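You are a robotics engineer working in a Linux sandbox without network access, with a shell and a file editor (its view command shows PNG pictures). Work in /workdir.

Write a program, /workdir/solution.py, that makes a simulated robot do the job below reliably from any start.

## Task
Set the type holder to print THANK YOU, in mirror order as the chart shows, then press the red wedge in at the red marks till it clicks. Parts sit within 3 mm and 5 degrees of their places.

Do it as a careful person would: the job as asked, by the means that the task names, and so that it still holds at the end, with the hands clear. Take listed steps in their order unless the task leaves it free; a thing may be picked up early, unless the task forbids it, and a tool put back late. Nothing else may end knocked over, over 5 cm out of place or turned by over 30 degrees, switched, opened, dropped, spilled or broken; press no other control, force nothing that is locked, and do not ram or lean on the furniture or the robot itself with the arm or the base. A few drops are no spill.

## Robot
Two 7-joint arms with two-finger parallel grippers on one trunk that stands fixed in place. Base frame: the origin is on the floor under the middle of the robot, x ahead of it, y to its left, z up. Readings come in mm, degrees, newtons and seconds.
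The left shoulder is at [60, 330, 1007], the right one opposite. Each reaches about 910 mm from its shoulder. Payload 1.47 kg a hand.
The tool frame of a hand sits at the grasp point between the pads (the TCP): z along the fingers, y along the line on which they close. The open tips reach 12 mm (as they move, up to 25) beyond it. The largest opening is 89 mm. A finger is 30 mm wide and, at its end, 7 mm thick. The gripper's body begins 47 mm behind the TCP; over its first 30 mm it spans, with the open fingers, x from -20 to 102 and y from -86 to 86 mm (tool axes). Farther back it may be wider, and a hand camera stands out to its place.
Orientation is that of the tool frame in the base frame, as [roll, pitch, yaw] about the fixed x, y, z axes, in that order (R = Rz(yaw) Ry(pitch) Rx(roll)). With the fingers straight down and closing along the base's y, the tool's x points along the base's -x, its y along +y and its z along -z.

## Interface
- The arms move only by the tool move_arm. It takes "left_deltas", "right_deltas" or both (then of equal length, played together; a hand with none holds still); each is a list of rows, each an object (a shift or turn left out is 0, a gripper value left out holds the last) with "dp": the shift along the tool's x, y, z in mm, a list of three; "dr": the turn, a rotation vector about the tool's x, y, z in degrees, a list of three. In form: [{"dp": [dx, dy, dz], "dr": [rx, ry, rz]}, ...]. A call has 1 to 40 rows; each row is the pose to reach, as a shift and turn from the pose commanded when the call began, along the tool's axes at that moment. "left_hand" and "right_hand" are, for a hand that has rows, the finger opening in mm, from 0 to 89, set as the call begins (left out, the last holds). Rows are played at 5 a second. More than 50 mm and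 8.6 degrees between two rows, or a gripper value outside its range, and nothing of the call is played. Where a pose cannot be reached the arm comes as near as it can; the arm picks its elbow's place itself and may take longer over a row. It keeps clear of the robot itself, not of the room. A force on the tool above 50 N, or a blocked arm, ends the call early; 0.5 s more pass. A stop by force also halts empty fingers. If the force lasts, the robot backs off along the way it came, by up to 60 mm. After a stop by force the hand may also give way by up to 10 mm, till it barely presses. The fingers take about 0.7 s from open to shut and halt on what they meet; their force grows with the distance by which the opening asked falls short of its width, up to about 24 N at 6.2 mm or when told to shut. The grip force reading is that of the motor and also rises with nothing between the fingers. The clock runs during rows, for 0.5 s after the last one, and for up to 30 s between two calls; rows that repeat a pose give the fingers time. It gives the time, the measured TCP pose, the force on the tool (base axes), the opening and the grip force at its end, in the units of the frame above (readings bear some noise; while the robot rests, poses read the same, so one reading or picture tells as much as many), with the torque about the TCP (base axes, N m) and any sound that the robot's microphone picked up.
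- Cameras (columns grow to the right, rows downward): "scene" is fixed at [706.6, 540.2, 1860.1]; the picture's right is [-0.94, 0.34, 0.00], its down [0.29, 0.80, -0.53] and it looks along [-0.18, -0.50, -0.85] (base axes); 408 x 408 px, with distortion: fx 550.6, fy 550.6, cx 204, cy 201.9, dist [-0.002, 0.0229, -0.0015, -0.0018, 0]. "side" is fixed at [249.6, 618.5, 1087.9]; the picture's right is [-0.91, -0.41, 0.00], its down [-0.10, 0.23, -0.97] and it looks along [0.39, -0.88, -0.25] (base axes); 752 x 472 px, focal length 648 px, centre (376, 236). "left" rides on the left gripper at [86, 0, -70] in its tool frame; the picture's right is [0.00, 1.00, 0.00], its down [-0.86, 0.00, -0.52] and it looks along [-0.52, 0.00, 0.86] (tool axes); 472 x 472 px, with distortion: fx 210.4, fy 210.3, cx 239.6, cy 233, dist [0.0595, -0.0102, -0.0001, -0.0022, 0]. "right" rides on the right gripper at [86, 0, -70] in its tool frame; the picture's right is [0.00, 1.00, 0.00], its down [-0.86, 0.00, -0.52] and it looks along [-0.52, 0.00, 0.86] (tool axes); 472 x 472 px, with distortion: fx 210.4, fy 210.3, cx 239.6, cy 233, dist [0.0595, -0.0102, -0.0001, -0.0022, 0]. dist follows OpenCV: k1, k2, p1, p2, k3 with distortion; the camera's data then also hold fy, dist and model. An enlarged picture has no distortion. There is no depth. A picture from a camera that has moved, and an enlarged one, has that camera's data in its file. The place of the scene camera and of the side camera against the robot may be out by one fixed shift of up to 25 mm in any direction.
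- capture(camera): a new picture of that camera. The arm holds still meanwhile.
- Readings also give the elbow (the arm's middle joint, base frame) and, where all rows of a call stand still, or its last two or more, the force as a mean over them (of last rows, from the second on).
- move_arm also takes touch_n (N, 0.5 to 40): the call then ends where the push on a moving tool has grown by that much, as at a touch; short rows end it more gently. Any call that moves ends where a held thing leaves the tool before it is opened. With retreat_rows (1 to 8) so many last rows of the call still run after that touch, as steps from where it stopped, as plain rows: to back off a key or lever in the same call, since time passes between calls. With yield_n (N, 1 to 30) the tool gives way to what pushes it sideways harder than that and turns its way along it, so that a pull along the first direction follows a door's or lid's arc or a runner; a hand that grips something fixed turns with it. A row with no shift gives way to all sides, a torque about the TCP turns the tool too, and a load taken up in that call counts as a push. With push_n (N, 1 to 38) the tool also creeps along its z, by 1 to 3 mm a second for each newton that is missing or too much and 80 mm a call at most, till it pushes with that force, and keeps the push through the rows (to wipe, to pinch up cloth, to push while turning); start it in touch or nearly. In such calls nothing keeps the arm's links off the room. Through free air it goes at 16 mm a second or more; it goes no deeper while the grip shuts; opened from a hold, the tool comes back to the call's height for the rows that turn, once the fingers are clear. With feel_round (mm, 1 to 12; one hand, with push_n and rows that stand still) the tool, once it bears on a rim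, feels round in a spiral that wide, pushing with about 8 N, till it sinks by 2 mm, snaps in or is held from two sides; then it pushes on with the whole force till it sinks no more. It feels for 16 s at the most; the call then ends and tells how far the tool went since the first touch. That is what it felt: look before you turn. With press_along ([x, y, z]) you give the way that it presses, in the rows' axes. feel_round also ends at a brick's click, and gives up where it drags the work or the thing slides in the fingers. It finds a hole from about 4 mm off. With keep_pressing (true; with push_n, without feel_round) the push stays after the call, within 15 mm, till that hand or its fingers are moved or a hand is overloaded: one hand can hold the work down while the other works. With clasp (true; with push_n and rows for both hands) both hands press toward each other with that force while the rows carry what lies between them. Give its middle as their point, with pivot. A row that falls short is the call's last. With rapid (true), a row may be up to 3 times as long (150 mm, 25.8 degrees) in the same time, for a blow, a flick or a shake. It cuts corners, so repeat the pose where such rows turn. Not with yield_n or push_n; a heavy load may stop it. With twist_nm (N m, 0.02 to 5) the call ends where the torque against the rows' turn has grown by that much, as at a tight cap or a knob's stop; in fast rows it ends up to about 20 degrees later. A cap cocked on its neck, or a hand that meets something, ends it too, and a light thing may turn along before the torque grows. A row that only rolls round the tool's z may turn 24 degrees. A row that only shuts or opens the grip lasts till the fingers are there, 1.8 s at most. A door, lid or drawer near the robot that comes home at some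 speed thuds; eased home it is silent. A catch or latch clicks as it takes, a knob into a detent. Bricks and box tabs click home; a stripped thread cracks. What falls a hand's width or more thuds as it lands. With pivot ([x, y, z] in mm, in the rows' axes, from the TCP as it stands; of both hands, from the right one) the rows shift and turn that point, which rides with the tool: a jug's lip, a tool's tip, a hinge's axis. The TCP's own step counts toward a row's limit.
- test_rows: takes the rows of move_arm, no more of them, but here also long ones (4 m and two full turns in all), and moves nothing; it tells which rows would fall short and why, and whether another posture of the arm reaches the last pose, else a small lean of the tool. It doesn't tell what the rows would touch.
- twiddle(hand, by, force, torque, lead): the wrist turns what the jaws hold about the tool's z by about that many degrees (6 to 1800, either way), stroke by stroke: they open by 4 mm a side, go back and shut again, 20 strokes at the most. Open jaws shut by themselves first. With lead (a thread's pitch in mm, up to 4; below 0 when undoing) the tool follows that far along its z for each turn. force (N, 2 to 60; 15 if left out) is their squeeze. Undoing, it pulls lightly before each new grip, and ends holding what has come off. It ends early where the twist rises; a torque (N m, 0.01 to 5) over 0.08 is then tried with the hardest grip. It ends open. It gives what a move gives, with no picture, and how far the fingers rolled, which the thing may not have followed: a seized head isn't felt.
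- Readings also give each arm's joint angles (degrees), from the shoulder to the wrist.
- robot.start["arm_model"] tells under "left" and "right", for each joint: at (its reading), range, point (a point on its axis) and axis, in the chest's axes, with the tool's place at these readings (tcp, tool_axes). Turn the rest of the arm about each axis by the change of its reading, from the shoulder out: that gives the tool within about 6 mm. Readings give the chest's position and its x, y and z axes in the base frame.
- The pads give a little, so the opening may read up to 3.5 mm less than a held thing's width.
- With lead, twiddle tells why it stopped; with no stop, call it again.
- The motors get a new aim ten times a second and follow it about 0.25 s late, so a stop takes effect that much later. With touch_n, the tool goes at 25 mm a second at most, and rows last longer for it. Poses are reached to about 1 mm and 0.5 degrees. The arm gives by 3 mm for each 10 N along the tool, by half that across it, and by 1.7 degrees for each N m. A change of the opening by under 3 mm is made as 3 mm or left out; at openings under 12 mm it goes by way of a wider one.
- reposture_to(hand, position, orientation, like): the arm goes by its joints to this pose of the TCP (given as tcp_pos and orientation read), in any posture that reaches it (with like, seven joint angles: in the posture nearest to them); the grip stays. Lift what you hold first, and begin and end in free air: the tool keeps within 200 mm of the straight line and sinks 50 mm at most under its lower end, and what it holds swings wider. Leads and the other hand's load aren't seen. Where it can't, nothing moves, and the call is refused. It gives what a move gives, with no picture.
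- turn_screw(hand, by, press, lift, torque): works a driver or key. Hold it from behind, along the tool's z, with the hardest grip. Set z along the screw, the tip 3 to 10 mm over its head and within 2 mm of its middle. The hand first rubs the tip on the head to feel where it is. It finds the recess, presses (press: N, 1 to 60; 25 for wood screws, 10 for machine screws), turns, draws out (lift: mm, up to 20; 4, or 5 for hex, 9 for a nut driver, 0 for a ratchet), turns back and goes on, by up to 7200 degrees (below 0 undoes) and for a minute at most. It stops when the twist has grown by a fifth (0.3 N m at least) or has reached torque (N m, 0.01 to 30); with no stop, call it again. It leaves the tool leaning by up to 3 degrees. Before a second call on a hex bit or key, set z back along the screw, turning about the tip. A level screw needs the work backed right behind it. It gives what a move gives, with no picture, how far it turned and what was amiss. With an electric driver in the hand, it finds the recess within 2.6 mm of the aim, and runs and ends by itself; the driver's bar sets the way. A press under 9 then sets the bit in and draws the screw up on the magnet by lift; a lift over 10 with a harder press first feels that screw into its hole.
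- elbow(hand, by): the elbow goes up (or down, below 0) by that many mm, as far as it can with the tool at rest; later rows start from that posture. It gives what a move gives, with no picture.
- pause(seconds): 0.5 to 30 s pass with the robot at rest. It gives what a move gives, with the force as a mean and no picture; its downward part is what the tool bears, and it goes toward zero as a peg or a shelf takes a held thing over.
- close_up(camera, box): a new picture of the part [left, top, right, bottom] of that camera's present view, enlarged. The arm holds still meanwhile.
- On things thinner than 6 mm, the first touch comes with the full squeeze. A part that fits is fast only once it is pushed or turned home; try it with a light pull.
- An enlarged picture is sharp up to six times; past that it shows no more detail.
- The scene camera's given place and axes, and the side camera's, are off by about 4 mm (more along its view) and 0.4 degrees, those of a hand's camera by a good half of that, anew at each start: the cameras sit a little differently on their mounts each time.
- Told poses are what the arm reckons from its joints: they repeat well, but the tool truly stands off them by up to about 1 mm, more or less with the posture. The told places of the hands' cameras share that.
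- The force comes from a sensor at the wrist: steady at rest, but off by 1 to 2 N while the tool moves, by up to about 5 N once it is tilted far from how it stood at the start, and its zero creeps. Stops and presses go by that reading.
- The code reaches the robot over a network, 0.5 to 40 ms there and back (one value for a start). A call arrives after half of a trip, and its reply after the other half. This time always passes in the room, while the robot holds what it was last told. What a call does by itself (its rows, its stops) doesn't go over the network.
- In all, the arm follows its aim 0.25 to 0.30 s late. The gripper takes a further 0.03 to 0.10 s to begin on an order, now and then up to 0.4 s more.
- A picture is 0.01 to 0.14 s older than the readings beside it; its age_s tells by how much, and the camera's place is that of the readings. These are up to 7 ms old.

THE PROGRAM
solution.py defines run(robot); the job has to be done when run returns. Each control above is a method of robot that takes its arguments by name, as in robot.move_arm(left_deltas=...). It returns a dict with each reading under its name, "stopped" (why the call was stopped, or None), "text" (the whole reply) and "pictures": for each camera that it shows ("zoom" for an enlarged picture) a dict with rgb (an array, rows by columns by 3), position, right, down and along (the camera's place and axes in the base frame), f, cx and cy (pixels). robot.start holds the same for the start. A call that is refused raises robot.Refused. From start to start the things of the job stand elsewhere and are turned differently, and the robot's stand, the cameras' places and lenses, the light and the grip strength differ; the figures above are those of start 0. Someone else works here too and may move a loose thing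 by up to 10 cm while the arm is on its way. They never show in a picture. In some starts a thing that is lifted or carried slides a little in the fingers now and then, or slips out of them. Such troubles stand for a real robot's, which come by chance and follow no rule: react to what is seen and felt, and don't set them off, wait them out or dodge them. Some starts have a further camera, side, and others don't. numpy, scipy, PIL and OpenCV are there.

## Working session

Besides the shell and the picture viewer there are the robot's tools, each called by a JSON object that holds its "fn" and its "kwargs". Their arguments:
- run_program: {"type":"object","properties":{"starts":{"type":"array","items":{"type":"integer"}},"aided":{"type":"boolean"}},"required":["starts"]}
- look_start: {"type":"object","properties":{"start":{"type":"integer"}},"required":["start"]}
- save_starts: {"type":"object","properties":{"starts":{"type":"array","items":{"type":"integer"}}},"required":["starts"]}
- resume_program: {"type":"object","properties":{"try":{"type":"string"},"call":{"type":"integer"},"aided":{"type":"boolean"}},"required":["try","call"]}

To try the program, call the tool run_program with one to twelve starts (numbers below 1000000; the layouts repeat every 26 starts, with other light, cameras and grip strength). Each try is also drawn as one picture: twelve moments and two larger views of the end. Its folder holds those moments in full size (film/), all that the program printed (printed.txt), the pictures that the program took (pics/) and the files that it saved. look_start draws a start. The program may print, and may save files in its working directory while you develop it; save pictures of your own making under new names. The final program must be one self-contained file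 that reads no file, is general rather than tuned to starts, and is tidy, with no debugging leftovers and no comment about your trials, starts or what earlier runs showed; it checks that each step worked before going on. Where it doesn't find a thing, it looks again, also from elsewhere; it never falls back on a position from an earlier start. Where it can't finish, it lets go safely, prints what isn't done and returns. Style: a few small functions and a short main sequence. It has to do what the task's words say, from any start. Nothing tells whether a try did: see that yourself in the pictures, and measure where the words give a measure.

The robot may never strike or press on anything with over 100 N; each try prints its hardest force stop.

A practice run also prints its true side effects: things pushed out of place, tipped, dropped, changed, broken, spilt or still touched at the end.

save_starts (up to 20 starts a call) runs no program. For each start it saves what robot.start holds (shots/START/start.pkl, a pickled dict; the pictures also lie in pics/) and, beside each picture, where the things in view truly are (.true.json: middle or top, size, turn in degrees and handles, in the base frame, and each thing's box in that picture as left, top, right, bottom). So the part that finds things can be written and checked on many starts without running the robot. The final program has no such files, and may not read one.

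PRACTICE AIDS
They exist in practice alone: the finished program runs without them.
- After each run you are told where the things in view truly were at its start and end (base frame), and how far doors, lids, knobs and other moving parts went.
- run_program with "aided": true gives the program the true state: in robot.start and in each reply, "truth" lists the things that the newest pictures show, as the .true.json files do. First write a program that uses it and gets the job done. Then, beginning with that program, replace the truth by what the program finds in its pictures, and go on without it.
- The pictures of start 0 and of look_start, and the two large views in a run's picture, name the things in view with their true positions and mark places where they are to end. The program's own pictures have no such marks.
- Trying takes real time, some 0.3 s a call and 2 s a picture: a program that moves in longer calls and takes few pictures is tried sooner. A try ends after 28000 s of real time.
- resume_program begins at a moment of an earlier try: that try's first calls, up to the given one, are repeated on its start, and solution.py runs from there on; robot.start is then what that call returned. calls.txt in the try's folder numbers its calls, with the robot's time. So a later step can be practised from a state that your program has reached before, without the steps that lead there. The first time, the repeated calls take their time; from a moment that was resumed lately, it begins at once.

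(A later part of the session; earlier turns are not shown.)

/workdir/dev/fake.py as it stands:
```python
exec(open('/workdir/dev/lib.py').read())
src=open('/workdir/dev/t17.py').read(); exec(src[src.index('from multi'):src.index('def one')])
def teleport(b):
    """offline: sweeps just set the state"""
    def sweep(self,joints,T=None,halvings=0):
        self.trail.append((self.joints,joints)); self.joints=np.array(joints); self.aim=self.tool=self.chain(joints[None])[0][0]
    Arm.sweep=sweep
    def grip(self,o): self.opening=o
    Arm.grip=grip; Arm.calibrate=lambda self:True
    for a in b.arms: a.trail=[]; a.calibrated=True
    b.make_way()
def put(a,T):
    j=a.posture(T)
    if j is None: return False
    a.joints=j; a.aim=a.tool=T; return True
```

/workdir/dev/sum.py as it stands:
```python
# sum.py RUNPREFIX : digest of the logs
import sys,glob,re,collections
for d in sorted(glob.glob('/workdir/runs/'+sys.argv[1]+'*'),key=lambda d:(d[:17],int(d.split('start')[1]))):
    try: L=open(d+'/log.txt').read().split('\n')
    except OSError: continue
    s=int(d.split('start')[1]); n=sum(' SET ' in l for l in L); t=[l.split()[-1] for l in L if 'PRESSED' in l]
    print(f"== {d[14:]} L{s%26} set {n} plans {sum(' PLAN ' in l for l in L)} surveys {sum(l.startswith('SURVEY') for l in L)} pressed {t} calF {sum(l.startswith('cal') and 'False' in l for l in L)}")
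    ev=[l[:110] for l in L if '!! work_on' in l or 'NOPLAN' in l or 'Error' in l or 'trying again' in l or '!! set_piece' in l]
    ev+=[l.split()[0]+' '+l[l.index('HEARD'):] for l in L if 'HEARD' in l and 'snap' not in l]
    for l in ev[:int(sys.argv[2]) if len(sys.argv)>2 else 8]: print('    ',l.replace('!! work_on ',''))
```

{"fn": "run_program", "kwargs": {"starts": [208002,221016,234025,247010,260021,273004,286014,299007,312012,325018,338023,351009]}}

```text
start 208002: the program ran to its end; ended at 1002 s after 615 calls; force stops 0; side effects: none; picture: runs/047_start208002/film.png
truly, at the start (base frame, mm): flower block middle [574.0, -166.0, 762.0], turned 102.0 degrees; letter u block middle [683.0, 124.0, 762.0], turned -161.0 degrees; letter o block middle [674.0, -276.0, 762.0], turned 59.0 degrees; letter y block middle [661.0, 87.0, 762.0], turned 92.0 degrees; heart block middle [614.0, -270.0, 762.0], turned -167.0 degrees; letter k block middle [526.0, 12.0, 751.0], turned -81.0 degrees; letter n block middle [766.0, -426.0, 753.0], turned -10.0 degrees; letter a block middle [525.0, 100.0, 753.0], turned 100.0 degrees; letter h block middle [528.0, -177.0, 753.0], turned 8.0 degrees; letter t block middle [521.0, -72.0, 753.0], turned -111.0 degrees; flower block middle [739.0, -308.0, 762.0], turned -8.0 degrees; red wedge middle [681.0, -161.0, 755.0], turned -19.0 degrees; letter s block middle [646.0, 51.0, 762.0], turned -90.0 degrees; cream washer middle [542.0, 260.0, 758.0], turned -90.0 degrees; letter e block middle [646.0, 147.0, 762.0], turned -90.0 degrees; type holder middle [631.0, -105.0, 761.0], turned -90.0 degrees
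truly, at the end (base frame, mm): flower block middle [631.0, -18.0, 776.0], turned 90.0 degrees; letter u block middle [631.0, -34.0, 776.0], turned -90.0 degrees; letter o block middle [631.0, -50.0, 776.0], turned -90.0 degrees; letter y block middle [631.0, -66.0, 776.0], turned -90.0 degrees; heart block middle [631.0, -82.0, 776.0], turned -90.0 degrees; letter k block middle [631.0, -98.0, 776.0], turned -90.0 degrees; letter n block middle [631.0, -114.0, 776.0], turned -90.0 degrees; letter a block middle [631.0, -129.0, 776.0], turned -90.0 degrees; letter h block middle [631.0, -145.0, 776.0], turned -90.0 degrees; letter t block middle [631.0, -161.0, 776.0], turned -90.0 degrees; flower block middle [631.0, -177.0, 776.0], turned -90.0 degrees; red wedge middle [631.0, -193.0, 775.0], turned 92.0 degrees; spacer strip middle [528.0, 449.0, 758.0], turned -90.0 degrees; cream washer middle [542.0, 320.0, 758.0], turned -90.0 degrees; cream washer middle [542.0, 260.0, 758.0], turned -90.0 degrees; spacer strip middle [572.0, 449.0, 758.0], turned -90.0 degrees
The line is set and the wedge has clicked.

start 221016: the program ran to its end; ended at 1281 s after 770 calls; force stops 0; side effects: none; picture: runs/047_start221016/film.png
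truly, at the start (base frame, mm): flower block middle [574.0, -3.0, 748.0], turned 51.0 degrees; letter u block middle [731.0, -213.0, 762.0], turned -62.0 degrees; letter o block middle [624.0, -219.0, 762.0], turned 47.0 degrees; letter y block middle [573.0, 91.0, 753.0], turned -30.0 degrees; heart block middle [678.0, -378.0, 762.0], turned 77.0 degrees; letter k block middle [632.0, 201.0, 755.0], turned -22.0 degrees; letter n block middle [715.0, -281.0, 762.0], turned -70.0 degrees; letter a block middle [552.0, -64.0, 753.0], turned 75.0 degrees; letter h block middle [671.0, -427.0, 753.0], turned -69.0 degrees; letter t block middle [719.0, 107.0, 762.0], turned 83.0 degrees; flower block middle [610.0, -431.0, 753.0], turned 123.0 degrees; red wedge middle [557.0, -183.0, 746.0], turned -44.0 degrees; cream washer middle [592.0, 260.0, 758.0], turned -90.0 degrees; cream washer middle [592.0, 320.0, 758.0], turned -90.0 degrees; yellow page middle [676.0, 289.0, 760.0], turned -90.0 degrees; letter e block middle [696.0, 147.0, 762.0], turned -90.0 degrees
truly, at the end (base frame, mm): flower block middle [681.0, -177.0, 776.0], turned 90.0 degrees; letter u block middle [681.0, -34.0, 776.0], turned -90.0 degrees; letter o block middle [681.0, -50.0, 776.0], turned -90.0 degrees; letter y block middle [681.0, -66.0, 776.0], turned -90.0 degrees; heart block middle [681.0, -82.0, 776.0], turned -90.0 degrees; letter k block middle [681.0, -98.0, 776.0], turned -90.0 degrees; letter n block middle [681.0, -114.0, 776.0], turned -90.0 degrees; letter a block middle [681.0, -129.0, 776.0], turned -90.0 degrees; letter h block middle [681.0, -145.0, 776.0], turned -90.0 degrees; letter t block middle [681.0, -161.0, 776.0], turned -90.0 degrees; flower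 block middle [681.0, -18.0, 776.0], turned 90.0 degrees; red wedge middle [681.0, -193.0, 775.0], turned 90.0 degrees; spacer strip middle [578.0, 449.0, 758.0], turned -90.0 degrees; cream washer middle [592.0, 320.0, 758.0], turned -90.0 degrees; cream washer middle [592.0, 260.0, 758.0], turned -90.0 degrees; spacer strip middle [622.0, 449.0, 758.0], turned -90.0 degrees
The line is set and the wedge has clicked.

start 234025: the program ran to its end; ended at 876 s after 594 calls; force stops 0; side effects: none; picture: runs/047_start234025/film.png
truly, at the start (base frame, mm): flower block middle [682.0, -503.0, 753.0], turned 4.0 degrees; letter u block middle [565.0, -265.0, 753.0], turned -170.0 degrees; letter o block middle [618.0, -250.0, 762.0], turned -146.0 degrees; letter y block middle [657.0, -31.0, 762.0], turned 89.0 degrees; heart block middle [790.0, -435.0, 762.0], turned -133.0 degrees; letter k block middle [578.0, -36.0, 748.0], turned -18.0 degrees; letter n block middle [719.0, -432.0, 762.0], turned -179.0 degrees; letter a block middle [624.0, -115.0, 762.0], turned -109.0 degrees; letter h block middle [571.0, -313.0, 753.0], turned -149.0 degrees; letter t block middle [572.0, 56.0, 753.0], turned -83.0 degrees; flower block middle [572.0, -471.0, 753.0], turned -48.0 degrees; red wedge middle [730.0, -378.0, 755.0], turned 31.0 degrees; cream washer middle [592.0, 160.0, 758.0], turned -90.0 degrees; cream washer middle [592.0, 220.0, 758.0], turned -90.0 degrees; letter e block middle [696.0, 47.0, 762.0], turned -90.0 degrees; type holder middle [681.0, -205.0, 761.0], turned -90.0 degrees
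truly, at the end (base frame, mm): flower block middle [681.0, -277.0, 776.0], turned -90.0 degrees; letter u block middle [681.0, -134.0, 776.0], turned -90.0 degrees; letter o block middle [681.0, -150.0, 776.0], turned -90.0 degrees; letter y block middle [681.0, -166.0, 776.0], turned -90.0 degrees; heart block middle [681.0, -182.0, 776.0], turned -90.0 degrees; letter k block middle [681.0, -198.0, 776.0], turned -90.0 degrees; letter n block middle [681.0, -214.0, 776.0], turned -90.0 degrees; letter a block middle [681.0, -229.0, 776.0], turned -90.0 degrees; letter h block middle [681.0, -245.0, 776.0], turned -90.0 degrees; letter t block middle [681.0, -261.0, 776.0], turned -90.0 degrees; flower block middle [681.0, -118.0, 776.0], turned -90.0 degrees; red wedge middle [681.0, -293.0, 775.0], turned 90.0 degrees; spacer strip middle [578.0, 349.0, 758.0], turned -90.0 degrees; spacer strip middle [578.0, 501.0, 758.0], turned -90.0 degrees; spacer strip middle [622.0, 349.0, 758.0], turned -90.0 degrees; cream washer middle [592.0, 220.0, 758.0], turned -90.0 degrees
The line is set and the wedge has clicked.

start 247010: the program ran to its end; ended at 1219 s after 716 calls; force stops 0; side effects: none; picture: runs/047_start247010/film.png
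truly, at the start (base frame, mm): flower block middle [581.0, -247.0, 748.0], turned -3.0 degrees; letter u block middle [657.0, 72.0, 762.0], turned 134.0 degrees; letter o block middle [571.0, -196.0, 753.0], turned -81.0 degrees; letter y block middle [577.0, -20.0, 751.0], turned 115.0 degrees; heart block middle [775.0, -398.0, 762.0], turned -127.0 degrees; letter k block middle [627.0, -119.0, 762.0], turned -173.0 degrees; letter n block middle [588.0, -391.0, 748.0], turned 159.0 degrees; letter a block middle [580.0, -73.0, 753.0], turned -148.0 degrees; letter h block middle [607.0, -469.0, 753.0], turned 10.0 degrees; letter t block middle [736.0, 111.0, 762.0], turned 105.0 degrees; flower block middle [771.0, -354.0, 762.0], turned 117.0 degrees; red wedge middle [770.0, -311.0, 755.0], turned -77.0 degrees; cream washer middle [592.0, 210.0, 758.0], turned -90.0 degrees; cream washer middle [592.0, 270.0, 758.0], turned -90.0 degrees; letter e block middle [696.0, 97.0, 762.0], turned -90.0 degrees; yellow page middle [676.0, 239.0, 760.0], turned -90.0 degrees
truly, at the end (base frame, mm): flower block middle [682.0, -227.0, 776.0], turned -89.0 degrees; letter u block middle [681.0, -84.0, 776.0], turned -90.0 degrees; letter o block middle [681.0, -100.0, 776.0], turned -90.0 degrees; letter y block middle [681.0, -116.0, 776.0], turned -90.0 degrees; heart block middle [681.0, -132.0, 776.0], turned -90.0 degrees; letter k block middle [681.0, -148.0, 776.0], turned -90.0 degrees; letter n block middle [681.0, -164.0, 776.0], turned -90.0 degrees; letter a block middle [681.0, -180.0, 776.0], turned -90.0 degrees; letter h block middle [681.0, -195.0, 776.0], turned -90.0 degrees; letter t block middle [681.0, -211.0, 776.0], turned -90.0 degrees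; flower block middle [682.0, -68.0, 776.0], turned -90.0 degrees; red wedge middle [681.0, -243.0, 775.0], turned 90.0 degrees; spacer strip middle [578.0, 399.0, 758.0], turned -90.0 degrees; cream washer middle [592.0, 270.0, 758.0], turned -90.0 degrees; spacer strip middle [622.0, 399.0, 758.0], turned -90.0 degrees; spacer strip middle [578.0, 551.0, 758.0], turned -90.0 degrees
The line is set and the wedge has clicked.

start 260021: the program ran to its end; ended at 1121 s after 701 calls; force stops 0; side effects: none; picture: runs/047_start260021/film.png
truly, at the start (base frame, mm): flower block middle [715.0, -498.0, 753.0], turned 76.0 degrees; letter u block middle [618.0, -42.0, 762.0], turned -173.0 degrees; letter o block middle [612.0, -87.0, 762.0], turned 94.0 degrees; letter y block middle [581.0, -157.0, 748.0], turned 148.0 degrees; heart block middle [623.0, -279.0, 762.0], turned -76.0 degrees; letter k block middle [790.0, 42.0, 762.0], turned -106.0 degrees; letter n block middle [642.0, -479.0, 753.0], turned -134.0 degrees; letter a block middle [572.0, -69.0, 753.0], turned 153.0 degrees; letter h block middle [731.0, -187.0, 762.0], turned -157.0 degrees; letter t block middle [773.0, 91.0, 762.0], turned 90.0 degrees; flower block middle [621.0, -243.0, 762.0], turned -66.0 degrees; red wedge middle [570.0, -262.0, 746.0], turned 131.0 degrees; letter s block middle [696.0, 1.0, 762.0], turned -90.0 degrees; cream washer middle [592.0, 210.0, 758.0], turned -90.0 degrees; letter e block middle [696.0, 97.0, 762.0], turned -90.0 degrees; type holder middle [681.0, -155.0, 761.0], turned -90.0 degrees
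truly, at the end (base frame, mm): flower block middle [681.0, -227.0, 776.0], turned -90.0 degrees; letter u block middle [681.0, -84.0, 776.0], turned -90.0 degrees; letter o block middle [681.0, -100.0, 776.0], turned -90.0 degrees; letter y block middle [681.0, -116.0, 776.0], turned -90.0 degrees; heart block middle [681.0, -132.0, 776.0], turned -90.0 degrees; letter k block middle [681.0, -148.0, 776.0], turned -90.0 degrees; letter n block middle [681.0, -163.0, 776.0], turned -90.0 degrees; letter a block middle [681.0, -179.0, 776.0], turned -90.0 degrees; letter h block middle [681.0, -195.0, 776.0], turned -90.0 degrees; letter t block middle [681.0, -211.0, 776.0], turned -90.0 degrees; flower block middle [681.0, -68.0, 776.0], turned -90.0 degrees; red wedge middle [681.0, -243.0, 775.0], turned 90.0 degrees; spacer strip middle [578.0, 399.0, 758.0], turned -90.0 degrees; cream washer middle [592.0, 270.0, 758.0], turned -90.0 degrees; spacer strip middle [622.0, 399.0, 758.0], turned -90.0 degrees; spacer strip middle [578.0, 551.0, 758.0], turned -90.0 degrees
The line is set and the wedge has clicked.

start 273004: the program ran to its end; ended at 1070 s after 666 calls; force stops 0; side effects: none; picture: runs/047_start273004/film.png
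truly, at the start (base frame, mm): flower block middle [523.0, -302.0, 753.0], turned 12.0 degrees; letter u block middle [519.0, -206.0, 753.0], turned 15.0 degrees; letter o block middle [694.0, -414.0, 753.0], turned 160.0 degrees; letter y block middle [638.0, 86.0, 762.0], turned -72.0 degrees; heart block middle [544.0, -437.0, 753.0], turned -167.0 degrees; letter k block middle [710.0, 135.0, 762.0], turned -90.0 degrees; letter n block middle [687.0, -200.0, 762.0], turned -107.0 degrees; letter a block middle [577.0, 84.0, 762.0], turned -178.0 degrees; letter h block middle [559.0, -286.0, 762.0], turned -175.0 degrees; letter t block middle [779.0, 70.0, 762.0], turned 113.0 degrees; flower block middle [634.0, -430.0, 753.0], turned -101.0 degrees; red wedge middle [561.0, -158.0, 755.0], turned -174.0 degrees; type holder middle [631.0, -105.0, 761.0], turned -90.0 degrees; type board middle [676.0, -105.0, 747.0], turned -90.0 degrees; cream washer middle [542.0, 260.0, 758.0], turned -90.0 degrees; letter s block middle [646.0, 51.0, 762.0], turned -90.0 degrees
truly, at the end (base frame, mm): flower block middle [631.0, -18.0, 776.0], turned -90.0 degrees; letter u block middle [631.0, -34.0, 776.0], turned -90.0 degrees; letter o block middle [631.0, -50.0, 776.0], turned -90.0 degrees; letter y block middle [631.0, -66.0, 776.0], turned -90.0 degrees; heart block middle [631.0, -82.0, 776.0], turned -90.0 degrees; letter k block middle [631.0, -98.0, 776.0], turned -90.0 degrees; letter n block middle [631.0, -114.0, 776.0], turned -90.0 degrees; letter a block middle [631.0, -130.0, 776.0], turned -90.0 degrees; letter h block middle [631.0, -146.0, 776.0], turned -90.0 degrees; letter t block middle [631.0, -162.0, 776.0], turned -90.0 degrees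; flower block middle [631.0, -177.0, 776.0], turned 90.0 degrees; red wedge middle [631.0, -193.0, 775.0], turned 90.0 degrees; spacer strip middle [528.0, 449.0, 758.0], turned -90.0 degrees; cream washer middle [542.0, 320.0, 758.0], turned -90.0 degrees; cream washer middle [542.0, 260.0, 758.0], turned -90.0 degrees; spacer strip middle [572.0, 449.0, 758.0], turned -90.0 degrees
The line is set and the wedge has clicked.

start 286014: the program ran to its end; ended at 914 s after 610 calls; force stops 0; side effects: none; picture: runs/047_start286014/film.png
truly, at the start (base frame, mm): flower block middle [288.0, -511.0, 753.0], turned 125.0 degrees; letter u block middle [579.0, -361.0, 762.0], turned 18.0 degrees; letter o block middle [393.0, -761.0, 762.0], turned 30.0 degrees; letter y block middle [528.0, -303.0, 753.0], turned -26.0 degrees; heart block middle [266.0, -652.0, 762.0], turned 60.0 degrees; letter k block middle [371.0, -496.0, 762.0], turned -154.0 degrees; letter n block middle [388.0, -437.0, 748.0], turned 125.0 degrees; letter a block middle [648.0, -460.0, 762.0], turned -149.0 degrees; letter h block middle [347.0, -786.0, 762.0], turned 0.0 degrees; letter t block middle [426.0, -400.0, 753.0], turned 61.0 degrees; flower block middle [216.0, -653.0, 762.0], turned -20.0 degrees; red wedge middle [327.0, -480.0, 746.0], turned 161.0 degrees; type holder middle [443.0, -520.0, 761.0], turned -135.0 degrees; type board middle [474.0, -552.0, 747.0], turned -135.0 degrees; cream washer middle [638.0, -199.0, 758.0], turned -135.0 degrees
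truly, at the end (base frame, mm): flower block middle [504.0, -459.0, 776.0], turned 45.0 degrees; letter u block middle [493.0, -470.0, 776.0], turned -135.0 degrees; letter o block middle [482.0, -481.0, 776.0], turned -135.0 degrees; letter y block middle [470.0, -493.0, 776.0], turned -135.0 degrees; heart block middle [459.0, -504.0, 776.0], turned -135.0 degrees; letter k block middle [448.0, -515.0, 776.0], turned -135.0 degrees; letter n block middle [436.0, -526.0, 776.0], turned -135.0 degrees; letter a block middle [425.0, -538.0, 776.0], turned -135.0 degrees; letter h block middle [414.0, -549.0, 776.0], turned -135.0 degrees; letter t block middle [402.0, -560.0, 776.0], turned -135.0 degrees; flower block middle [392.0, -572.0, 776.0], turned -135.0 degrees; red wedge middle [381.0, -582.0, 775.0], turned 45.0 degrees; letter s block middle [564.0, -421.0, 762.0], turned -135.0 degrees; type holder middle [443.0, -520.0, 761.0], turned -135.0 degrees; letter e block middle [632.0, -353.0, 762.0], turned -135.0 degrees; cream washer middle [638.0, -199.0, 758.0], turned -135.0 degrees
The line is set and the wedge has clicked.

start 299007: the program ran to its end; ended at 1617 s after 932 calls; force stops 0; side effects: none; picture: runs/047_start299007/film.png
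truly, at the start (base frame, mm): flower block middle [585.0, -433.0, 762.0], turned 162.0 degrees; letter u block middle [526.0, -180.0, 751.0], turned -120.0 degrees; letter o block middle [841.0, -365.0, 753.0], turned 91.0 degrees; letter y block middle [765.0, 65.0, 762.0], turned -34.0 degrees; heart block middle [523.0, -126.0, 753.0], turned 164.0 degrees; letter k block middle [607.0, 68.0, 762.0], turned 89.0 degrees; letter n block middle [761.0, -321.0, 762.0], turned -93.0 degrees; letter a block middle [515.0, 86.0, 753.0], turned 14.0 degrees; letter h block middle [526.0, -435.0, 753.0], turned 121.0 degrees; letter t block middle [540.0, 44.0, 753.0], turned -84.0 degrees; flower block middle [720.0, -394.0, 762.0], turned -16.0 degrees; red wedge middle [731.0, -355.0, 755.0], turned 135.0 degrees; type holder middle [631.0, -155.0, 761.0], turned -90.0 degrees; type board middle [676.0, -155.0, 747.0], turned -90.0 degrees; cream washer middle [542.0, 210.0, 758.0], turned -90.0 degrees; letter s block middle [646.0, 1.0, 762.0], turned -90.0 degrees
truly, at the end (base frame, mm): flower block middle [632.0, -227.0, 776.0], turned 90.0 degrees; letter u block middle [632.0, -84.0, 776.0], turned -90.0 degrees; letter o block middle [631.0, -100.0, 776.0], turned -90.0 degrees; letter y block middle [631.0, -116.0, 776.0], turned -90.0 degrees; heart block middle [631.0, -132.0, 776.0], turned -90.0 degrees; letter k block middle [631.0, -148.0, 776.0], turned -90.0 degrees; letter n block middle [631.0, -164.0, 776.0], turned -90.0 degrees; letter a block middle [631.0, -179.0, 776.0], turned -90.0 degrees; letter h block middle [631.0, -195.0, 776.0], turned -90.0 degrees; letter t block middle [631.0, -211.0, 776.0], turned -90.0 degrees; flower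 block middle [631.0, -68.0, 776.0], turned -90.0 degrees; red wedge middle [631.0, -243.0, 775.0], turned 90.0 degrees; spacer strip middle [528.0, 399.0, 758.0], turned -90.0 degrees; spacer strip middle [572.0, 399.0, 758.0], turned -90.0 degrees; cream washer middle [542.0, 270.0, 758.0], turned -90.0 degrees; spacer strip middle [528.0, 551.0, 758.0], turned -90.0 degrees
The line is set and the wedge has clicked.

start 312012: the program ran to its end; ended at 1136 s after 680 calls; force stops 0; side effects: none; picture: runs/047_start312012/film.png
truly, at the start (base frame, mm): flower block middle [621.0, -461.0, 748.0], turned 42.0 degrees; letter u block middle [681.0, -94.0, 762.0], turned 107.0 degrees; letter o block middle [517.0, -232.0, 753.0], turned -5.0 degrees; letter y block middle [700.0, 81.0, 762.0], turned -93.0 degrees; heart block middle [530.0, -374.0, 753.0], turned 92.0 degrees; letter k block middle [682.0, -210.0, 762.0], turned 135.0 degrees; letter n block middle [688.0, -272.0, 762.0], turned 167.0 degrees; letter a block middle [528.0, -101.0, 753.0], turned -76.0 degrees; letter h block middle [726.0, -487.0, 753.0], turned 9.0 degrees; letter t block middle [565.0, -197.0, 762.0], turned 167.0 degrees; flower block middle [533.0, -325.0, 748.0], turned -142.0 degrees; red wedge middle [557.0, -282.0, 755.0], turned 168.0 degrees; type holder middle [631.0, -155.0, 761.0], turned -90.0 degrees; type board middle [676.0, -155.0, 747.0], turned -90.0 degrees; cream washer middle [542.0, 210.0, 758.0], turned -90.0 degrees; type chart middle [751.0, -155.0, 790.0], turned -90.0 degrees
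truly, at the end (base frame, mm): flower block middle [632.0, -227.0, 776.0], turned 90.0 degrees; letter u block middle [631.0, -84.0, 776.0], turned -90.0 degrees; letter o block middle [631.0, -100.0, 776.0], turned -90.0 degrees; letter y block middle [631.0, -116.0, 776.0], turned -90.0 degrees; heart block middle [631.0, -132.0, 776.0], turned -90.0 degrees; letter k block middle [631.0, -148.0, 776.0], turned -90.0 degrees; letter n block middle [631.0, -164.0, 776.0], turned -90.0 degrees; letter a block middle [631.0, -179.0, 776.0], turned -90.0 degrees; letter h block middle [631.0, -195.0, 776.0], turned -90.0 degrees; letter t block middle [632.0, -211.0, 776.0], turned -90.0 degrees; flower block middle [631.0, -68.0, 776.0], turned 90.0 degrees; red wedge middle [631.0, -243.0, 775.0], turned 90.0 degrees; spacer strip middle [528.0, 399.0, 758.0], turned -90.0 degrees; spacer strip middle [572.0, 399.0, 758.0], turned -90.0 degrees; cream washer middle [542.0, 270.0, 758.0], turned -90.0 degrees; spacer strip middle [528.0, 551.0, 758.0], turned -90.0 degrees
The line is set and the wedge has clicked.

start 325018: the program ran to its end; ended at 1305 s after 735 calls; force stops 0; side effects: none; picture: runs/047_start325018/film.png
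truly, at the start (base frame, mm): flower block middle [609.0, -101.0, 762.0], turned -119.0 degrees; letter u block middle [678.0, 150.0, 748.0], turned 100.0 degrees; letter o block middle [570.0, -415.0, 753.0], turned 34.0 degrees; letter y block middle [573.0, -25.0, 753.0], turned 43.0 degrees; heart block middle [579.0, -223.0, 753.0], turned 140.0 degrees; letter k block middle [571.0, 82.0, 753.0], turned 80.0 degrees; letter n block middle [577.0, -351.0, 753.0], turned -103.0 degrees; letter a block middle [620.0, -52.0, 762.0], turned 76.0 degrees; letter h block middle [680.0, -377.0, 762.0], turned 14.0 degrees; letter t block middle [777.0, 121.0, 762.0], turned -109.0 degrees; flower block middle [730.0, -387.0, 762.0], turned 138.0 degrees; red wedge middle [713.0, -431.0, 755.0], turned -111.0 degrees; type holder middle [681.0, -155.0, 761.0], turned -90.0 degrees; type board middle [726.0, -155.0, 747.0], turned -90.0 degrees; cream washer middle [592.0, 210.0, 758.0], turned -90.0 degrees; cream washer middle [592.0, 270.0, 758.0], turned -90.0 degrees
truly, at the end (base frame, mm): flower block middle [681.0, -68.0, 776.0], turned -90.0 degrees; letter u block middle [681.0, -84.0, 776.0], turned -90.0 degrees; letter o block middle [681.0, -100.0, 776.0], turned -90.0 degrees; letter y block middle [681.0, -116.0, 776.0], turned -90.0 degrees; heart block middle [681.0, -132.0, 776.0], turned -90.0 degrees; letter k block middle [681.0, -148.0, 776.0], turned -90.0 degrees; letter n block middle [681.0, -163.0, 776.0], turned -90.0 degrees; letter a block middle [681.0, -179.0, 776.0], turned -90.0 degrees; letter h block middle [681.0, -195.0, 776.0], turned -90.0 degrees; letter t block middle [681.0, -211.0, 776.0], turned -90.0 degrees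; flower block middle [681.0, -227.0, 776.0], turned -89.0 degrees; red wedge middle [681.0, -243.0, 775.0], turned 90.0 degrees; spacer strip middle [578.0, 399.0, 758.0], turned -90.0 degrees; cream washer middle [592.0, 270.0, 758.0], turned -90.0 degrees; spacer strip middle [622.0, 399.0, 758.0], turned -90.0 degrees; spacer strip middle [578.0, 551.0, 758.0], turned -90.0 degrees
The line is set and the wedge has clicked.

start 338023: the program ran to its end; ended at 1066 s after 656 calls; force stops 0; side effects: none; picture: runs/047_start338023/film.png
truly, at the start (base frame, mm): flower block middle [612.0, -410.0, 762.0], turned -61.0 degrees; letter u block middle [731.0, -244.0, 762.0], turned 59.0 degrees; letter o block middle [627.0, -270.0, 762.0], turned 131.0 degrees; letter y block middle [574.0, -57.0, 753.0], turned 110.0 degrees; heart block middle [606.0, -218.0, 762.0], turned -98.0 degrees; letter k block middle [626.0, -34.0, 762.0], turned -27.0 degrees; letter n block middle [734.0, -467.0, 751.0], turned 151.0 degrees; letter a block middle [627.0, -108.0, 762.0], turned 138.0 degrees; letter h block middle [807.0, -366.0, 762.0], turned -15.0 degrees; letter t block middle [576.0, 36.0, 753.0], turned -124.0 degrees; flower block middle [614.0, -149.0, 762.0], turned 57.0 degrees; red wedge middle [708.0, -364.0, 755.0], turned 104.0 degrees; cream washer middle [592.0, 210.0, 758.0], turned -90.0 degrees; cream washer middle [592.0, 270.0, 758.0], turned -90.0 degrees; type holder middle [681.0, -155.0, 761.0], turned -90.0 degrees; letter e block middle [696.0, 97.0, 762.0], turned -90.0 degrees
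truly, at the end (base frame, mm): flower block middle [682.0, -228.0, 776.0], turned -90.0 degrees; letter u block middle [681.0, -84.0, 776.0], turned -90.0 degrees; letter o block middle [681.0, -100.0, 776.0], turned -90.0 degrees; letter y block middle [681.0, -116.0, 776.0], turned -90.0 degrees; heart block middle [681.0, -132.0, 776.0], turned -90.0 degrees; letter k block middle [681.0, -148.0, 776.0], turned -90.0 degrees; letter n block middle [681.0, -164.0, 776.0], turned -90.0 degrees; letter a block middle [681.0, -180.0, 776.0], turned -90.0 degrees; letter h block middle [681.0, -196.0, 776.0], turned -90.0 degrees; letter t block middle [681.0, -211.0, 776.0], turned -90.0 degrees; flower block middle [681.0, -68.0, 776.0], turned -90.0 degrees; red wedge middle [681.0, -243.0, 775.0], turned 91.0 degrees; spacer strip middle [578.0, 399.0, 758.0], turned -90.0 degrees; cream washer middle [592.0, 270.0, 758.0], turned -90.0 degrees; spacer strip middle [622.0, 399.0, 758.0], turned -90.0 degrees; spacer strip middle [578.0, 551.0, 758.0], turned -90.0 degrees
The line is set and the wedge has clicked.

start 351009: the program ran to its end; ended at 998 s after 631 calls; force stops 0; side effects: none; picture: runs/047_start351009/film.png
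truly, at the start (base frame, mm): flower block middle [505.0, -141.0, 753.0], turned 152.0 degrees; letter u block middle [610.0, -279.0, 762.0], turned -85.0 degrees; letter o block middle [746.0, -316.0, 762.0], turned -6.0 degrees; letter y block middle [527.0, 139.0, 753.0], turned 65.0 degrees; heart block middle [561.0, -330.0, 762.0], turned 131.0 degrees; letter k block middle [523.0, -50.0, 753.0], turned 116.0 degrees; letter n block middle [683.0, -124.0, 762.0], turned -80.0 degrees; letter a block middle [564.0, -98.0, 762.0], turned -4.0 degrees; letter h block middle [579.0, -219.0, 762.0], turned 47.0 degrees; letter t block middle [529.0, -196.0, 748.0], turned -143.0 degrees; flower block middle [703.0, -319.0, 762.0], turned 159.0 degrees; red wedge middle [529.0, -229.0, 746.0], turned -133.0 degrees; cream washer middle [542.0, 260.0, 758.0], turned -90.0 degrees; cream washer middle [542.0, 320.0, 758.0], turned -90.0 degrees; letter e block middle [646.0, 147.0, 762.0], turned -90.0 degrees; yellow page middle [626.0, 289.0, 760.0], turned -90.0 degrees
truly, at the end (base frame, mm): flower block middle [631.0, -18.0, 776.0], turned -90.0 degrees; letter u block middle [631.0, -34.0, 776.0], turned -90.0 degrees; letter o block middle [631.0, -50.0, 776.0], turned -90.0 degrees; letter y block middle [631.0, -66.0, 776.0], turned -90.0 degrees; heart block middle [631.0, -82.0, 776.0], turned -90.0 degrees; letter k block middle [631.0, -98.0, 776.0], turned -90.0 degrees; letter n block middle [631.0, -113.0, 776.0], turned -90.0 degrees; letter a block middle [631.0, -129.0, 776.0], turned -90.0 degrees; letter h block middle [631.0, -145.0, 776.0], turned -90.0 degrees; letter t block middle [631.0, -161.0, 776.0], turned -90.0 degrees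; flower block middle [632.0, -177.0, 776.0], turned -90.0 degrees; red wedge middle [631.0, -193.0, 775.0], turned 90.0 degrees; spacer strip middle [528.0, 449.0, 758.0], turned -90.0 degrees; cream washer middle [542.0, 320.0, 758.0], turned -90.0 degrees; cream washer middle [542.0, 260.0, 758.0], turned -90.0 degrees; spacer strip middle [572.0, 449.0, 758.0], turned -90.0 degrees
The line is set and the wedge has clicked.
```

```bash
cd /workdir; python3 dev/sum.py 047 6; cat /tmp/t60_a.txt; cp -r src /tmp/src_047
```

```text
== 047_start208002 L2 set 12 plans 17 surveys 1 pressed ['962.6'] calF 0
== 047_start221016 L16 set 12 plans 21 surveys 1 pressed ['1240.5'] calF 0
     202 stopped (right hand): the held thing left the tool; the commanded pose is now the measured one
     288 stopped (right hand): the held thing left the tool; the commanded pose is now the measured one
== 047_start234025 L25 set 12 plans 15 surveys 1 pressed ['835.6'] calF 1
     317 stopped in row 6 (right hand): the held thing left the tool; the commanded pose is now the meas
== 047_start247010 L10 set 12 plans 20 surveys 1 pressed ['1180.1'] calF 0
== 047_start260021 L21 set 12 plans 20 surveys 1 pressed ['1082.1'] calF 0
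     200 stopped (right hand): the held thing left the tool; the commanded pose is now the measured one
     491 a piece is not well in the fingers
== 047_start273004 L4 set 12 plans 18 surveys 1 pressed ['1031.0'] calF 0
     501 a piece has slid in the fingers
== 047_start286014 L14 set 12 plans 16 surveys 1 pressed ['866.6'] calF 2
     79 a piece is not well in the fingers
== 047_start299007 L7 set 12 plans 26 surveys 2 pressed ['1575.6'] calF 0
     107 stopped (right hand): the held thing left the tool; the commanded pose is now the measured one
     264 a piece is not where it was
     473 stopped (right hand): the held thing left the tool; the commanded pose is now the measured one
     510 a piece is not where it was
     722 stopped (right hand): the held thing left the tool; the commanded pose is now the measured one
== 047_start312012 L12 set 12 plans 19 surveys 1 pressed ['1095.0'] calF 0
== 047_start325018 L18 set 12 plans 20 surveys 1 pressed ['1266.0'] calF 1
     113 stopped in row 10 (left hand): the force on the tool changed by as much as was asked; the comma
     167 a piece is not well in the fingers
== 047_start338023 L23 set 12 plans 18 surveys 1 pressed ['1026.1'] calF 0
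     168 a piece has slid in the fingers
== 047_start351009 L9 set 12 plans 17 surveys 1 pressed ['958.2'] calF 0
```

```bash
cd /workdir; pgrep -f t60.py | wc -l; cat dev/ctx.sh; bash dev/ctx.sh 047_start260021 478 497 | cut -c1-150; echo; bash dev/ctx.sh 047_start286014 66 86 | cut -c1-150
```

```text
3
#!/bin/bash
# ctx.sh RUN from to : log lines between two call numbers
awk -v a=$2 -v b=$3 '{ if ($1 ~ /^[0-9]+$/) n=$1; if (n>=a && n<=b) print }' runs/$1*/log.txt | sed 's/  */ /g; s/stopped in row [0-9]* ([a-z]* hand): the force on the tool.*/TOUCH/; s/; the commanded pose.*//' | cut -c1-${W:-130}
478 tr r [ 42.2 -106.5 64.7] y90.2 t25.0d [ 13 13 0 134 -31 10 42] 
479 gl r [ 42.6 -105.7 64.5] y90.2 t25.0d e [ 0.6 0.1 -0. ] F [ 0.3 -0.5 0.1] w 59.8 
 read H True
480 holds 0.9 n 85 d [-1.3 0.6 0. ] [ 0. 0. -0.]
480 SET H [42. 0. 3.5] y-0.0 t0.0 want 42.0 time 723.1
481 gl r [ 42.3 -106.3 69.9] y90.2 t25.0d e [ 0.3 -0.5 -0.1] F [ 0.4 -0.6 -0.1] w 59.8 
481 PLAN T [-245.7 92.2 -10.6] y179.5 t0.0 -> [160. 20. -10.6] y90.0 t0.0 right grasp [ 0. 10.2 18.5] [ 0. -0.6 -0.8]
482 gl r [ 42.3 -106.2 69.9] y90.2 t25.0d e [ 0.3 -0.4 -0.1] F [ 0.2 -0.6 0. ] w 24.8 
484 tr r [-245.2 82.2 67.7] y89.5 t34.7d [ 36 66 -2 46 -27 42 52] 
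485 gl r [-245.3 82.2 67.8] y89.5 t34.8d e [ 0.5 0.1 -0.1] F [ 0.1 -0.3 -0.1] w 24.8 
486 fit B 0.77 [-245.5 92.3 -10.6] y-179.0 t0.0
488 gl r [-244.9 82.3 40. ] y90.9 t34.9d e [0.5 0.2 0.1] F [-0. -0.7 0.2] w 24.8 
489 gl r [-244.8 82. 7.8] y90.9 t34.8d e [ 0.6 -0.1 -0.1] F [ 0.3 -0.5 0.1] w 24.8 4 
490 gl r [-244.8 82. 7.7] y90.9 t34.8d e [ 0.6 -0.1 -0.2] F [ 0.4 -0.5 0.1] w 0.0 
491 gl r [-244.8 82. 7.7] y90.9 t34.8d e [ 0.6 -0.1 -0.2] F [ 0.3 -0.5 0.1] w 10.1 
491 !! work_on a piece is not well in the fingers
>> T: a piece is not well in the fingers
492 gl r [-245.3 82. 70.2] y90.9 t34.9d e [ 0.1 -0.1 0.2] F [-0.1 -0.4 -0.3] w 10.1 
493 tr r [-208.9 -39.4 161.8] y88.4 t19.8d [33 32 1 84 -2 44 35] 
494 gl r [-208.8 -39.4 161.7] y88.4 t19.8d e [ 0.5 0.1 -0.4] F [-0. -0.7 -0.1] w 59.5 
497 fit B 0.54 [-199.3 28. -10.6] y-170.8 t0.0
 read T True
497 PLAN T [-199.3 28. -10.6] y-170.8 t0.0 -> [160. 20. -10.6] y90.0 t0.0 right grasp [ 0. 7.2 19.7] [ 0. -0.3 -0.9]

66 fit B 0.77 [-252.6 14.9 -10.6] y179.5 t0.0
 read E True
68 fit B 0.8 [-156.2 69.9 -10.6] y179.3 t0.0
 read R True
69 fit B 0.71 [-188.1 102.1 -10.6] y164.9 t0.0
 read A True
SURVEY [('flower', True, [254, -68]), ('K', True, [33, -69]), ('heart', True, [218, -33]), ('O', False, [205, 135]), ('wedge', Tru
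69 PLAN flower [ 101.8 -116.8 -19.6] y-99.5 t0.0 -> [-86. 0. 3.5] y-0.0 t0.0 right grasp [-0. 0. 24.] [ 0. 0. -1.]
70 gl r [-220. 29.9 196.2] y90.1 t0.0d e [ 0. -0.1 0.2] F [ 0. 0.3 -0.1] w 31.2 
72 tr r [ 102.3 -116.8 64.1] y80.4 t0.2d [-38 -22 -1 163 0 40 16] 
73 gl r [ 102. -116.8 64.3] y80.5 t0.1d e [ 0.2 -0. -0.1] F [ 0.1 0.1 -0.1] w 31.2 
74 fit B 0.86 [ 101.5 -117.8 -19.6] y-100.6 t0.0
76 gl r [ 101. -118.5 36.6] y79.4 t0.2d e [-0.4 -0.6 0.2] F [ 0.2 0.1 -0.2] w 31.2 
77 gl r [ 101. -118. 4.] y79.4 t0.1d e [-0.4 -0.2 -0.4] F [0.2 0.1 0. ] w 31.2 4 
78 gl r [ 101. -118. 4.] y79.4 t0.1d e [-0.4 -0.2 -0.4] F [ 0.3 0.1 -0.1] w 0.0 
79 gl r [ 101. -118. 4.] y79.4 t0.1d e [-0.4 -0.2 -0.4] F [ 0.3 -0. 0. ] w 9.9 
79 !! work_on a piece is not well in the fingers
>> flower: a piece is not well in the fingers
80 gl r [ 101.5 -118. 69.8] y79.4 t0.1d e [ 0.1 -0.1 -0.2] F [ 0.2 0.2 -0.3] w 9.9 
81 tr r [ 101.7 -187.3 195.8] y90.1 t0.4d [-36 -54 0 158 -1 76 9] 
82 gl r [ 101.9 -186.8 195.8] y90.1 t0.1d e [ 0.1 0. -0.2] F [0.1 0.2 0. ] w 60.4 
85 fit B 0.16 [ 77.2 -160. -19.6] y178.7 t0.0
86 fit B 0.14 [ 148.3 -149.4 -22.2] y86.6 t90.0
```

```bash
cd /workdir; bash dev/ctx.sh 047_start325018 100 121 | cut -c1-150; echo;  bash dev/ctx.sh 047_start325018 150 174 | cut -c1-150
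```

```text
101 tr l [-235.6 -3.6 195. ] y179.9 t0.1d [ 23 43 -2 55 1 82 112] 
102 gl l [-235.9 -3.6 194.9] y179.8 t0.1d e [-0.3 -0.4 0.1] F [0.3 0.5 0. ] w 60.0 
cal left True [-0.6 0.7 -2.1]
104 gl l [-235.9 -3.6 194.8] y179.8 t0.1d e [-0.3 -0.4 0. ] F [0.2 0.4 0.1] w 30.8 
108 tr l [-300.8 -2.4 55.3] y9.2 t0.0d [ 16 42 1 79 -1 58 -64] 
109 gl l [-300.7 -2.3 55.5] y9.3 t0.0d e [ 0.3 0.1 -0.3] F [0.2 0.4 0. ] w 30.8 
110 fit B 0.9 [-306.4 -3.5 -25.2] y142.7 t90.0
112 gl l [-302. -2.4 27.8] y9.3 t0.1d e [-0.2 0.3 0. ] F [0.3 1. 0.2] w 30.8 
113 gl l [-302. -1.8 -0.4] y9.3 t0.1d e [-0.2 0.9 3.8] F [-0.1 -0.4 1.5] w 30.8 4 TOUCH
113 !! work_on TOUCH
>> U: TOUCH
114 gl l [-302.1 -2.1 70.2] y9.3 t0.0d e [-0.1 -0.3 0.2] F [0.1 0.5 0. ] w 30.8 
116 tr l [-305.9 -73.3 195.9] y90.2 t0.1d [19 20 -1 90 0 69 18] 
117 gl l [-305.6 -73.6 195.7] y90.2 t0.1d e [-0. -0.4 -0.3] F [0.3 0.2 0.6] w 60.0 
119 fit B 0.66 [-305.6 -4.5 -25.2] y-156.5 t90.0
120 PLAN None [-305.6 -4.5 -25.2] y-156.5 t90.0 -> [-170. -50. -16.2] y180.0 t90.0 left grasp [-21. 0. -4.6] [1. 0. 0.]
121 gl l [-305.5 -73.6 195.7] y90.2 t0.1d e [ 0.1 -0.4 -0.3] F [0.4 0.4 0.6] w 30.8 

150 fit B 0.86 [-171. -48.2 -16.2] y133.3 t90.0
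152 fit B 0 [-257.5 -144.7 -8. ] y89.9 t0.0
152 PLAN None [-171. -48.2 -16.2] y133.3 t90.0 -> [-200. 20. -10.6] y-0.0 t0.0 left grasp [-23.3 0. 19.1] [ 0.8 0. -0.6]
157 tr r [ 124.5 -290.5 254.1] y179.9 t0.0d [ 9 -28 -1 134 0 75 -81] 
158 gl l [-535.5 -289.9 254.3] y-180.0 t0.1d e [-0. -0.2 0.1] F [0.1 0.1 0.3] w 30.8 
160 tr l [-190.3 -47.4 67.9] y-180.0 t35.0d [19 36 0 94 47 48 77] 
161 gl l [-189.8 -49.1 66.8] y-179.9 t35.0d e [ 0.3 -0.8 -0.3] F [0.2 0.3 0.1] w 30.8 
162 fit B 0.78 [-170.8 -49.6 -16.2] y-143.6 t90.0
164 gl l [-189.9 -49.4 39.2] y179.7 t34.9d e [-0. 0.2 0.1] F [0.2 0.3 0.4] w 30.8 
165 gl l [-189.8 -49.5 6.9] y179.6 t34.9d e [ 0.1 0.1 -0.2] F [ 0.2 -0. 0.7] w 30.8 4 
166 gl l [-189.8 -49.6 6.9] y179.6 t34.9d e [ 0.1 0. -0.2] F [ 0.1 -0. 0.5] w 0.0 
167 gl l [-189.8 -49.6 6.9] y179.6 t34.9d e [ 0.1 0. -0.2] F [0.1 0.2 0.6] w 10.0 
167 !! work_on a piece is not well in the fingers
>> U: a piece is not well in the fingers
168 gl l [-190.1 -49.8 69.9] y179.6 t34.9d e [-0.2 -0.2 -0.1] F [0.3 0.1 0.6] w 10.0 
170 tr l [-536.3 -290.3 254.4] y179.8 t0.4d [ -9 -29 0 134 0 74 81] 
173 tr r [-171. -117.9 195.4] y90.0 t0.1d [35 28 0 79 0 73 34] 
174 gl r [-171.1 -117.8 195.9] y89.9 t0.1d e [-0. 0.5 -0.1] F [-0.2 0.3 -0.3] w 60.0 
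```

```bash
for i in $(seq 115); do pgrep -f t60.py >/dev/null || break; sleep 5; done; cat /tmp/t60_a.txt; cd /workdir; bash dev/ctx.sh 047_start299007 100 112 | cut -c1-140 | grep -v "fit B 0.[0-4]"; grep -E "PLAN|SET" runs/047_start299007/log.txt | sed 's/  */ /g' | cut -c1-100 | sed -n '1,40p' | grep PLAN
```

```text
100 gl r [ 15.8 -121. -4.3] y60.1 t55.0d e [-0.2 -0. -0.3] F [ 0.3 -0.1 -0.1] w 24.8 4 
101 gl r [ 15.8 -121. -4.2] y60.1 t55.0d e [-0.2 -0. -0.2] F [ 0.3 -0.1 -0.1] w 16.0 
102 gl r [ 16.5 -121.2 36.1] y60.1 t55.0d e [ 0.5 -0.2 0.1] F [ 0.3 -0.3 -0.5] w 16.0 
107 !! travel stopped (right hand): the held thing left the tool
107 !! work_on stopped (right hand): the held thing left the tool
>> U: stopped (right hand): the held thing left the tool
108 gl r [242.8 36.5 70.2] y60.1 t55.0d e [ 0.2 -0.6 0.2] F [ 0.5 -0. -0.2] w 0.0 
111 tr r [242.4 -33.8 196.2] y90.2 t0.3d [ -8 14 1 100 0 66 -7] 
112 gl r [242.6 -33.7 195.9] y90.1 t0.1d e [-0.2 -0.2 -0.1] F [0.2 0.2 0.2] w 60.4 
61 PLAN flower [239.3 87.8 -10.6] y73.8 t0.0 -> [-86. 0. 3.5] y-0.0 t0.0 right grasp [-0. 0. 24.] [ 
92 PLAN None [ 24.4 -105.7 -22.1] y-30.4 t90.0 -> [250. 50. -10.6] y180.0 t0.0 right grasp [ 0. 18.1
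124 PLAN None [229.8 5.7 -13.1] y164.2 t90.0 -> [180. 20. -13.1] y45.0 t90.0 right grasp [ 0. 21. -0
155 PLAN None [179.6 20.2 -13.1] y46.3 t90.0 -> [180. -30. -10.6] y90.0 t0.0 right grasp [ 0. 21.6 1
180 PLAN U [178.8 -29.8 -10.6] y-90.6 t0.0 -> [-70. -0. 3.5] y0.0 t0.0 right grasp [ 9.2 0. 24. ] [ 
252 PLAN O [210.6 210.5 -19.6] y-178.9 t0.0 -> [200. 20. -10.6] y-90.0 t0.0 right grasp [ 0. 7.2 19.
272 PLAN O [278.1 236.8 -19.6] y-176.6 t0.0 -> [250. 70. -10.6] y180.0 t0.0 right grasp [ 0. 10.2 18
301 PLAN O [250. 70.9 -10.6] y-179.9 t0.0 -> [-54. 0. 3.5] y0.0 t0.0 right grasp [ 9.2 0. 24. ] [ 0.
330 PLAN Y [-219.6 134. -10.6] y56.4 t0.0 -> [210. 20. -10.6] y45.0 t0.0 right grasp [ 0. -10.2 18.5
365 PLAN Y [210.5 19.8 -10.6] y48.6 t0.0 -> [-38. 0. 3.5] y0.0 t0.0 right grasp [ 9.2 0. 24. ] [ 0. 
396 PLAN heart [ -28.2 -108.4 -19.6] y-106.0 t0.0 -> [-22. 0. 3.5] y0.0 t0.0 right grasp [ 9.2 0. 24
424 PLAN K [-222.4 -24.4 -10.6] y179.9 t0.0 -> [-6. 0. 3.5] y0.0 t0.0 right grasp [ 9.2 0. 24. ] [ 0
458 PLAN N [166.6 131. -10.6] y-2.8 t0.0 -> [10. 0. 3.5] y-0.0 t0.0 right grasp [ 9.2 0. 26. ] [ 0. 
485 PLAN None [12.9 1.1 6.4] y170.1 t58.2 -> [160. 20. -7.6] y170.1 t58.2 right grasp [ 0.2 17.8 11.
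522 PLAN None [159.3 21.3 -13.1] y168.1 t90.0 -> [160. 20. -13.1] y90.0 t90.0 right grasp [ 0. 21. -
553 PLAN None [159.7 20.3 -13.1] y89.9 t90.0 -> [160. 20. -10.6] y135.0 t0.0 right grasp [ 0. 21.3 1
580 PLAN N [160.6 20.3 -10.6] y-45.2 t0.0 -> [10. 0. 3.5] y-0.0 t0.0 right grasp [ 9.2 0. 24. ] [ 0.
610 PLAN A [-240.7 -116.2 -19.6] y104.9 t0.0 -> [26. 0. 3.5] y0.0 t0.0 right grasp [ 9.2 0. 24. ] [ 
643 PLAN H [ 280.9 -104.3 -19.6] y-148.9 t0.0 -> [42. 0. 3.5] y-0.0 t0.0 right grasp [ 9.2 0. 24. ] 
676 PLAN T [-199.6 -90. -19.6] y5.7 t0.0 -> [58. 0. 3.5] y0.0 t0.0 right grasp [ 9.2 0. 24. ] [ 0. 0
708 PLAN flower [278.4 -45.9 -10.6] y-108.5 t0.0 -> [74. 0. 3.5] y-0.0 t0.0 right grasp [ 9.2 0. 24.
735 PLAN None [136. -62. -16.2] y42.7 t90.0 -> [160. -30. -10.6] y45.0 t0.0 right grasp [-23.8 0. 16
763 PLAN flower [160.3 -30. -10.6] y44.3 t0.0 -> [74. 0. 3.5] y-0.0 t0.0 right grasp [ 9.2 0. 24. ] 
793 PLAN wedge [200.6 99.9 -18. ] y38.6 t90.0 -> [250. 20. -18.] y-90.0 t90.0 right grasp [-21. 0. -
824 PLAN wedge [250.2 21.3 -18. ] y-90.1 t90.0 -> [240. 70. -12.] y-0.0 t0.0 right grasp [-22.9 0. 2
858 PLAN wedge [238.2 70.2 -12. ] y0.1 t0.0 -> [88. 0. 2.] y-0.0 t0.0 right grasp [11.5 0. 25. ] [ 0
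```

```bash
cd /workdir; pgrep -af t60.py; cat /tmp/t60_a.txt; diff -rq src /tmp/src_047; diff -rq src /tmp/src_a; wc -l solution.py; tail -3 solution.py; ls runs | tail -3
```

```text
{'flat': 0.043, 'tilt': 0.092, 'secs': 115.25, 'moves': 17.423, 'near': 34.338, 'routes': 0.0, 'fail': 0.0, 'cpu': 333.786}
   [(16, '0.26', 'fl [-102. -107.]->l[-160.  -50.]'), (25, '0.17', 'K [-169. -103.]->l[-210.  -50.]'), (10, '0.15', 'fl [  92. -100.]->r[200.  20.]'), (18, '0.12', 'U [-220.   80.]->l[-160.  -50.]')]
1436 solution.py
    try: _run(robot)
    except Exception: L(traceback.format_exc()); __import__('builtins').print(traceback.format_exc()[-300:])
    pickle.dump(rec,open('rec.pkl','wb')); pickle.dump(sw,open('sweeps.pkl','wb'))
047_start325018
047_start338023
047_start351009
```

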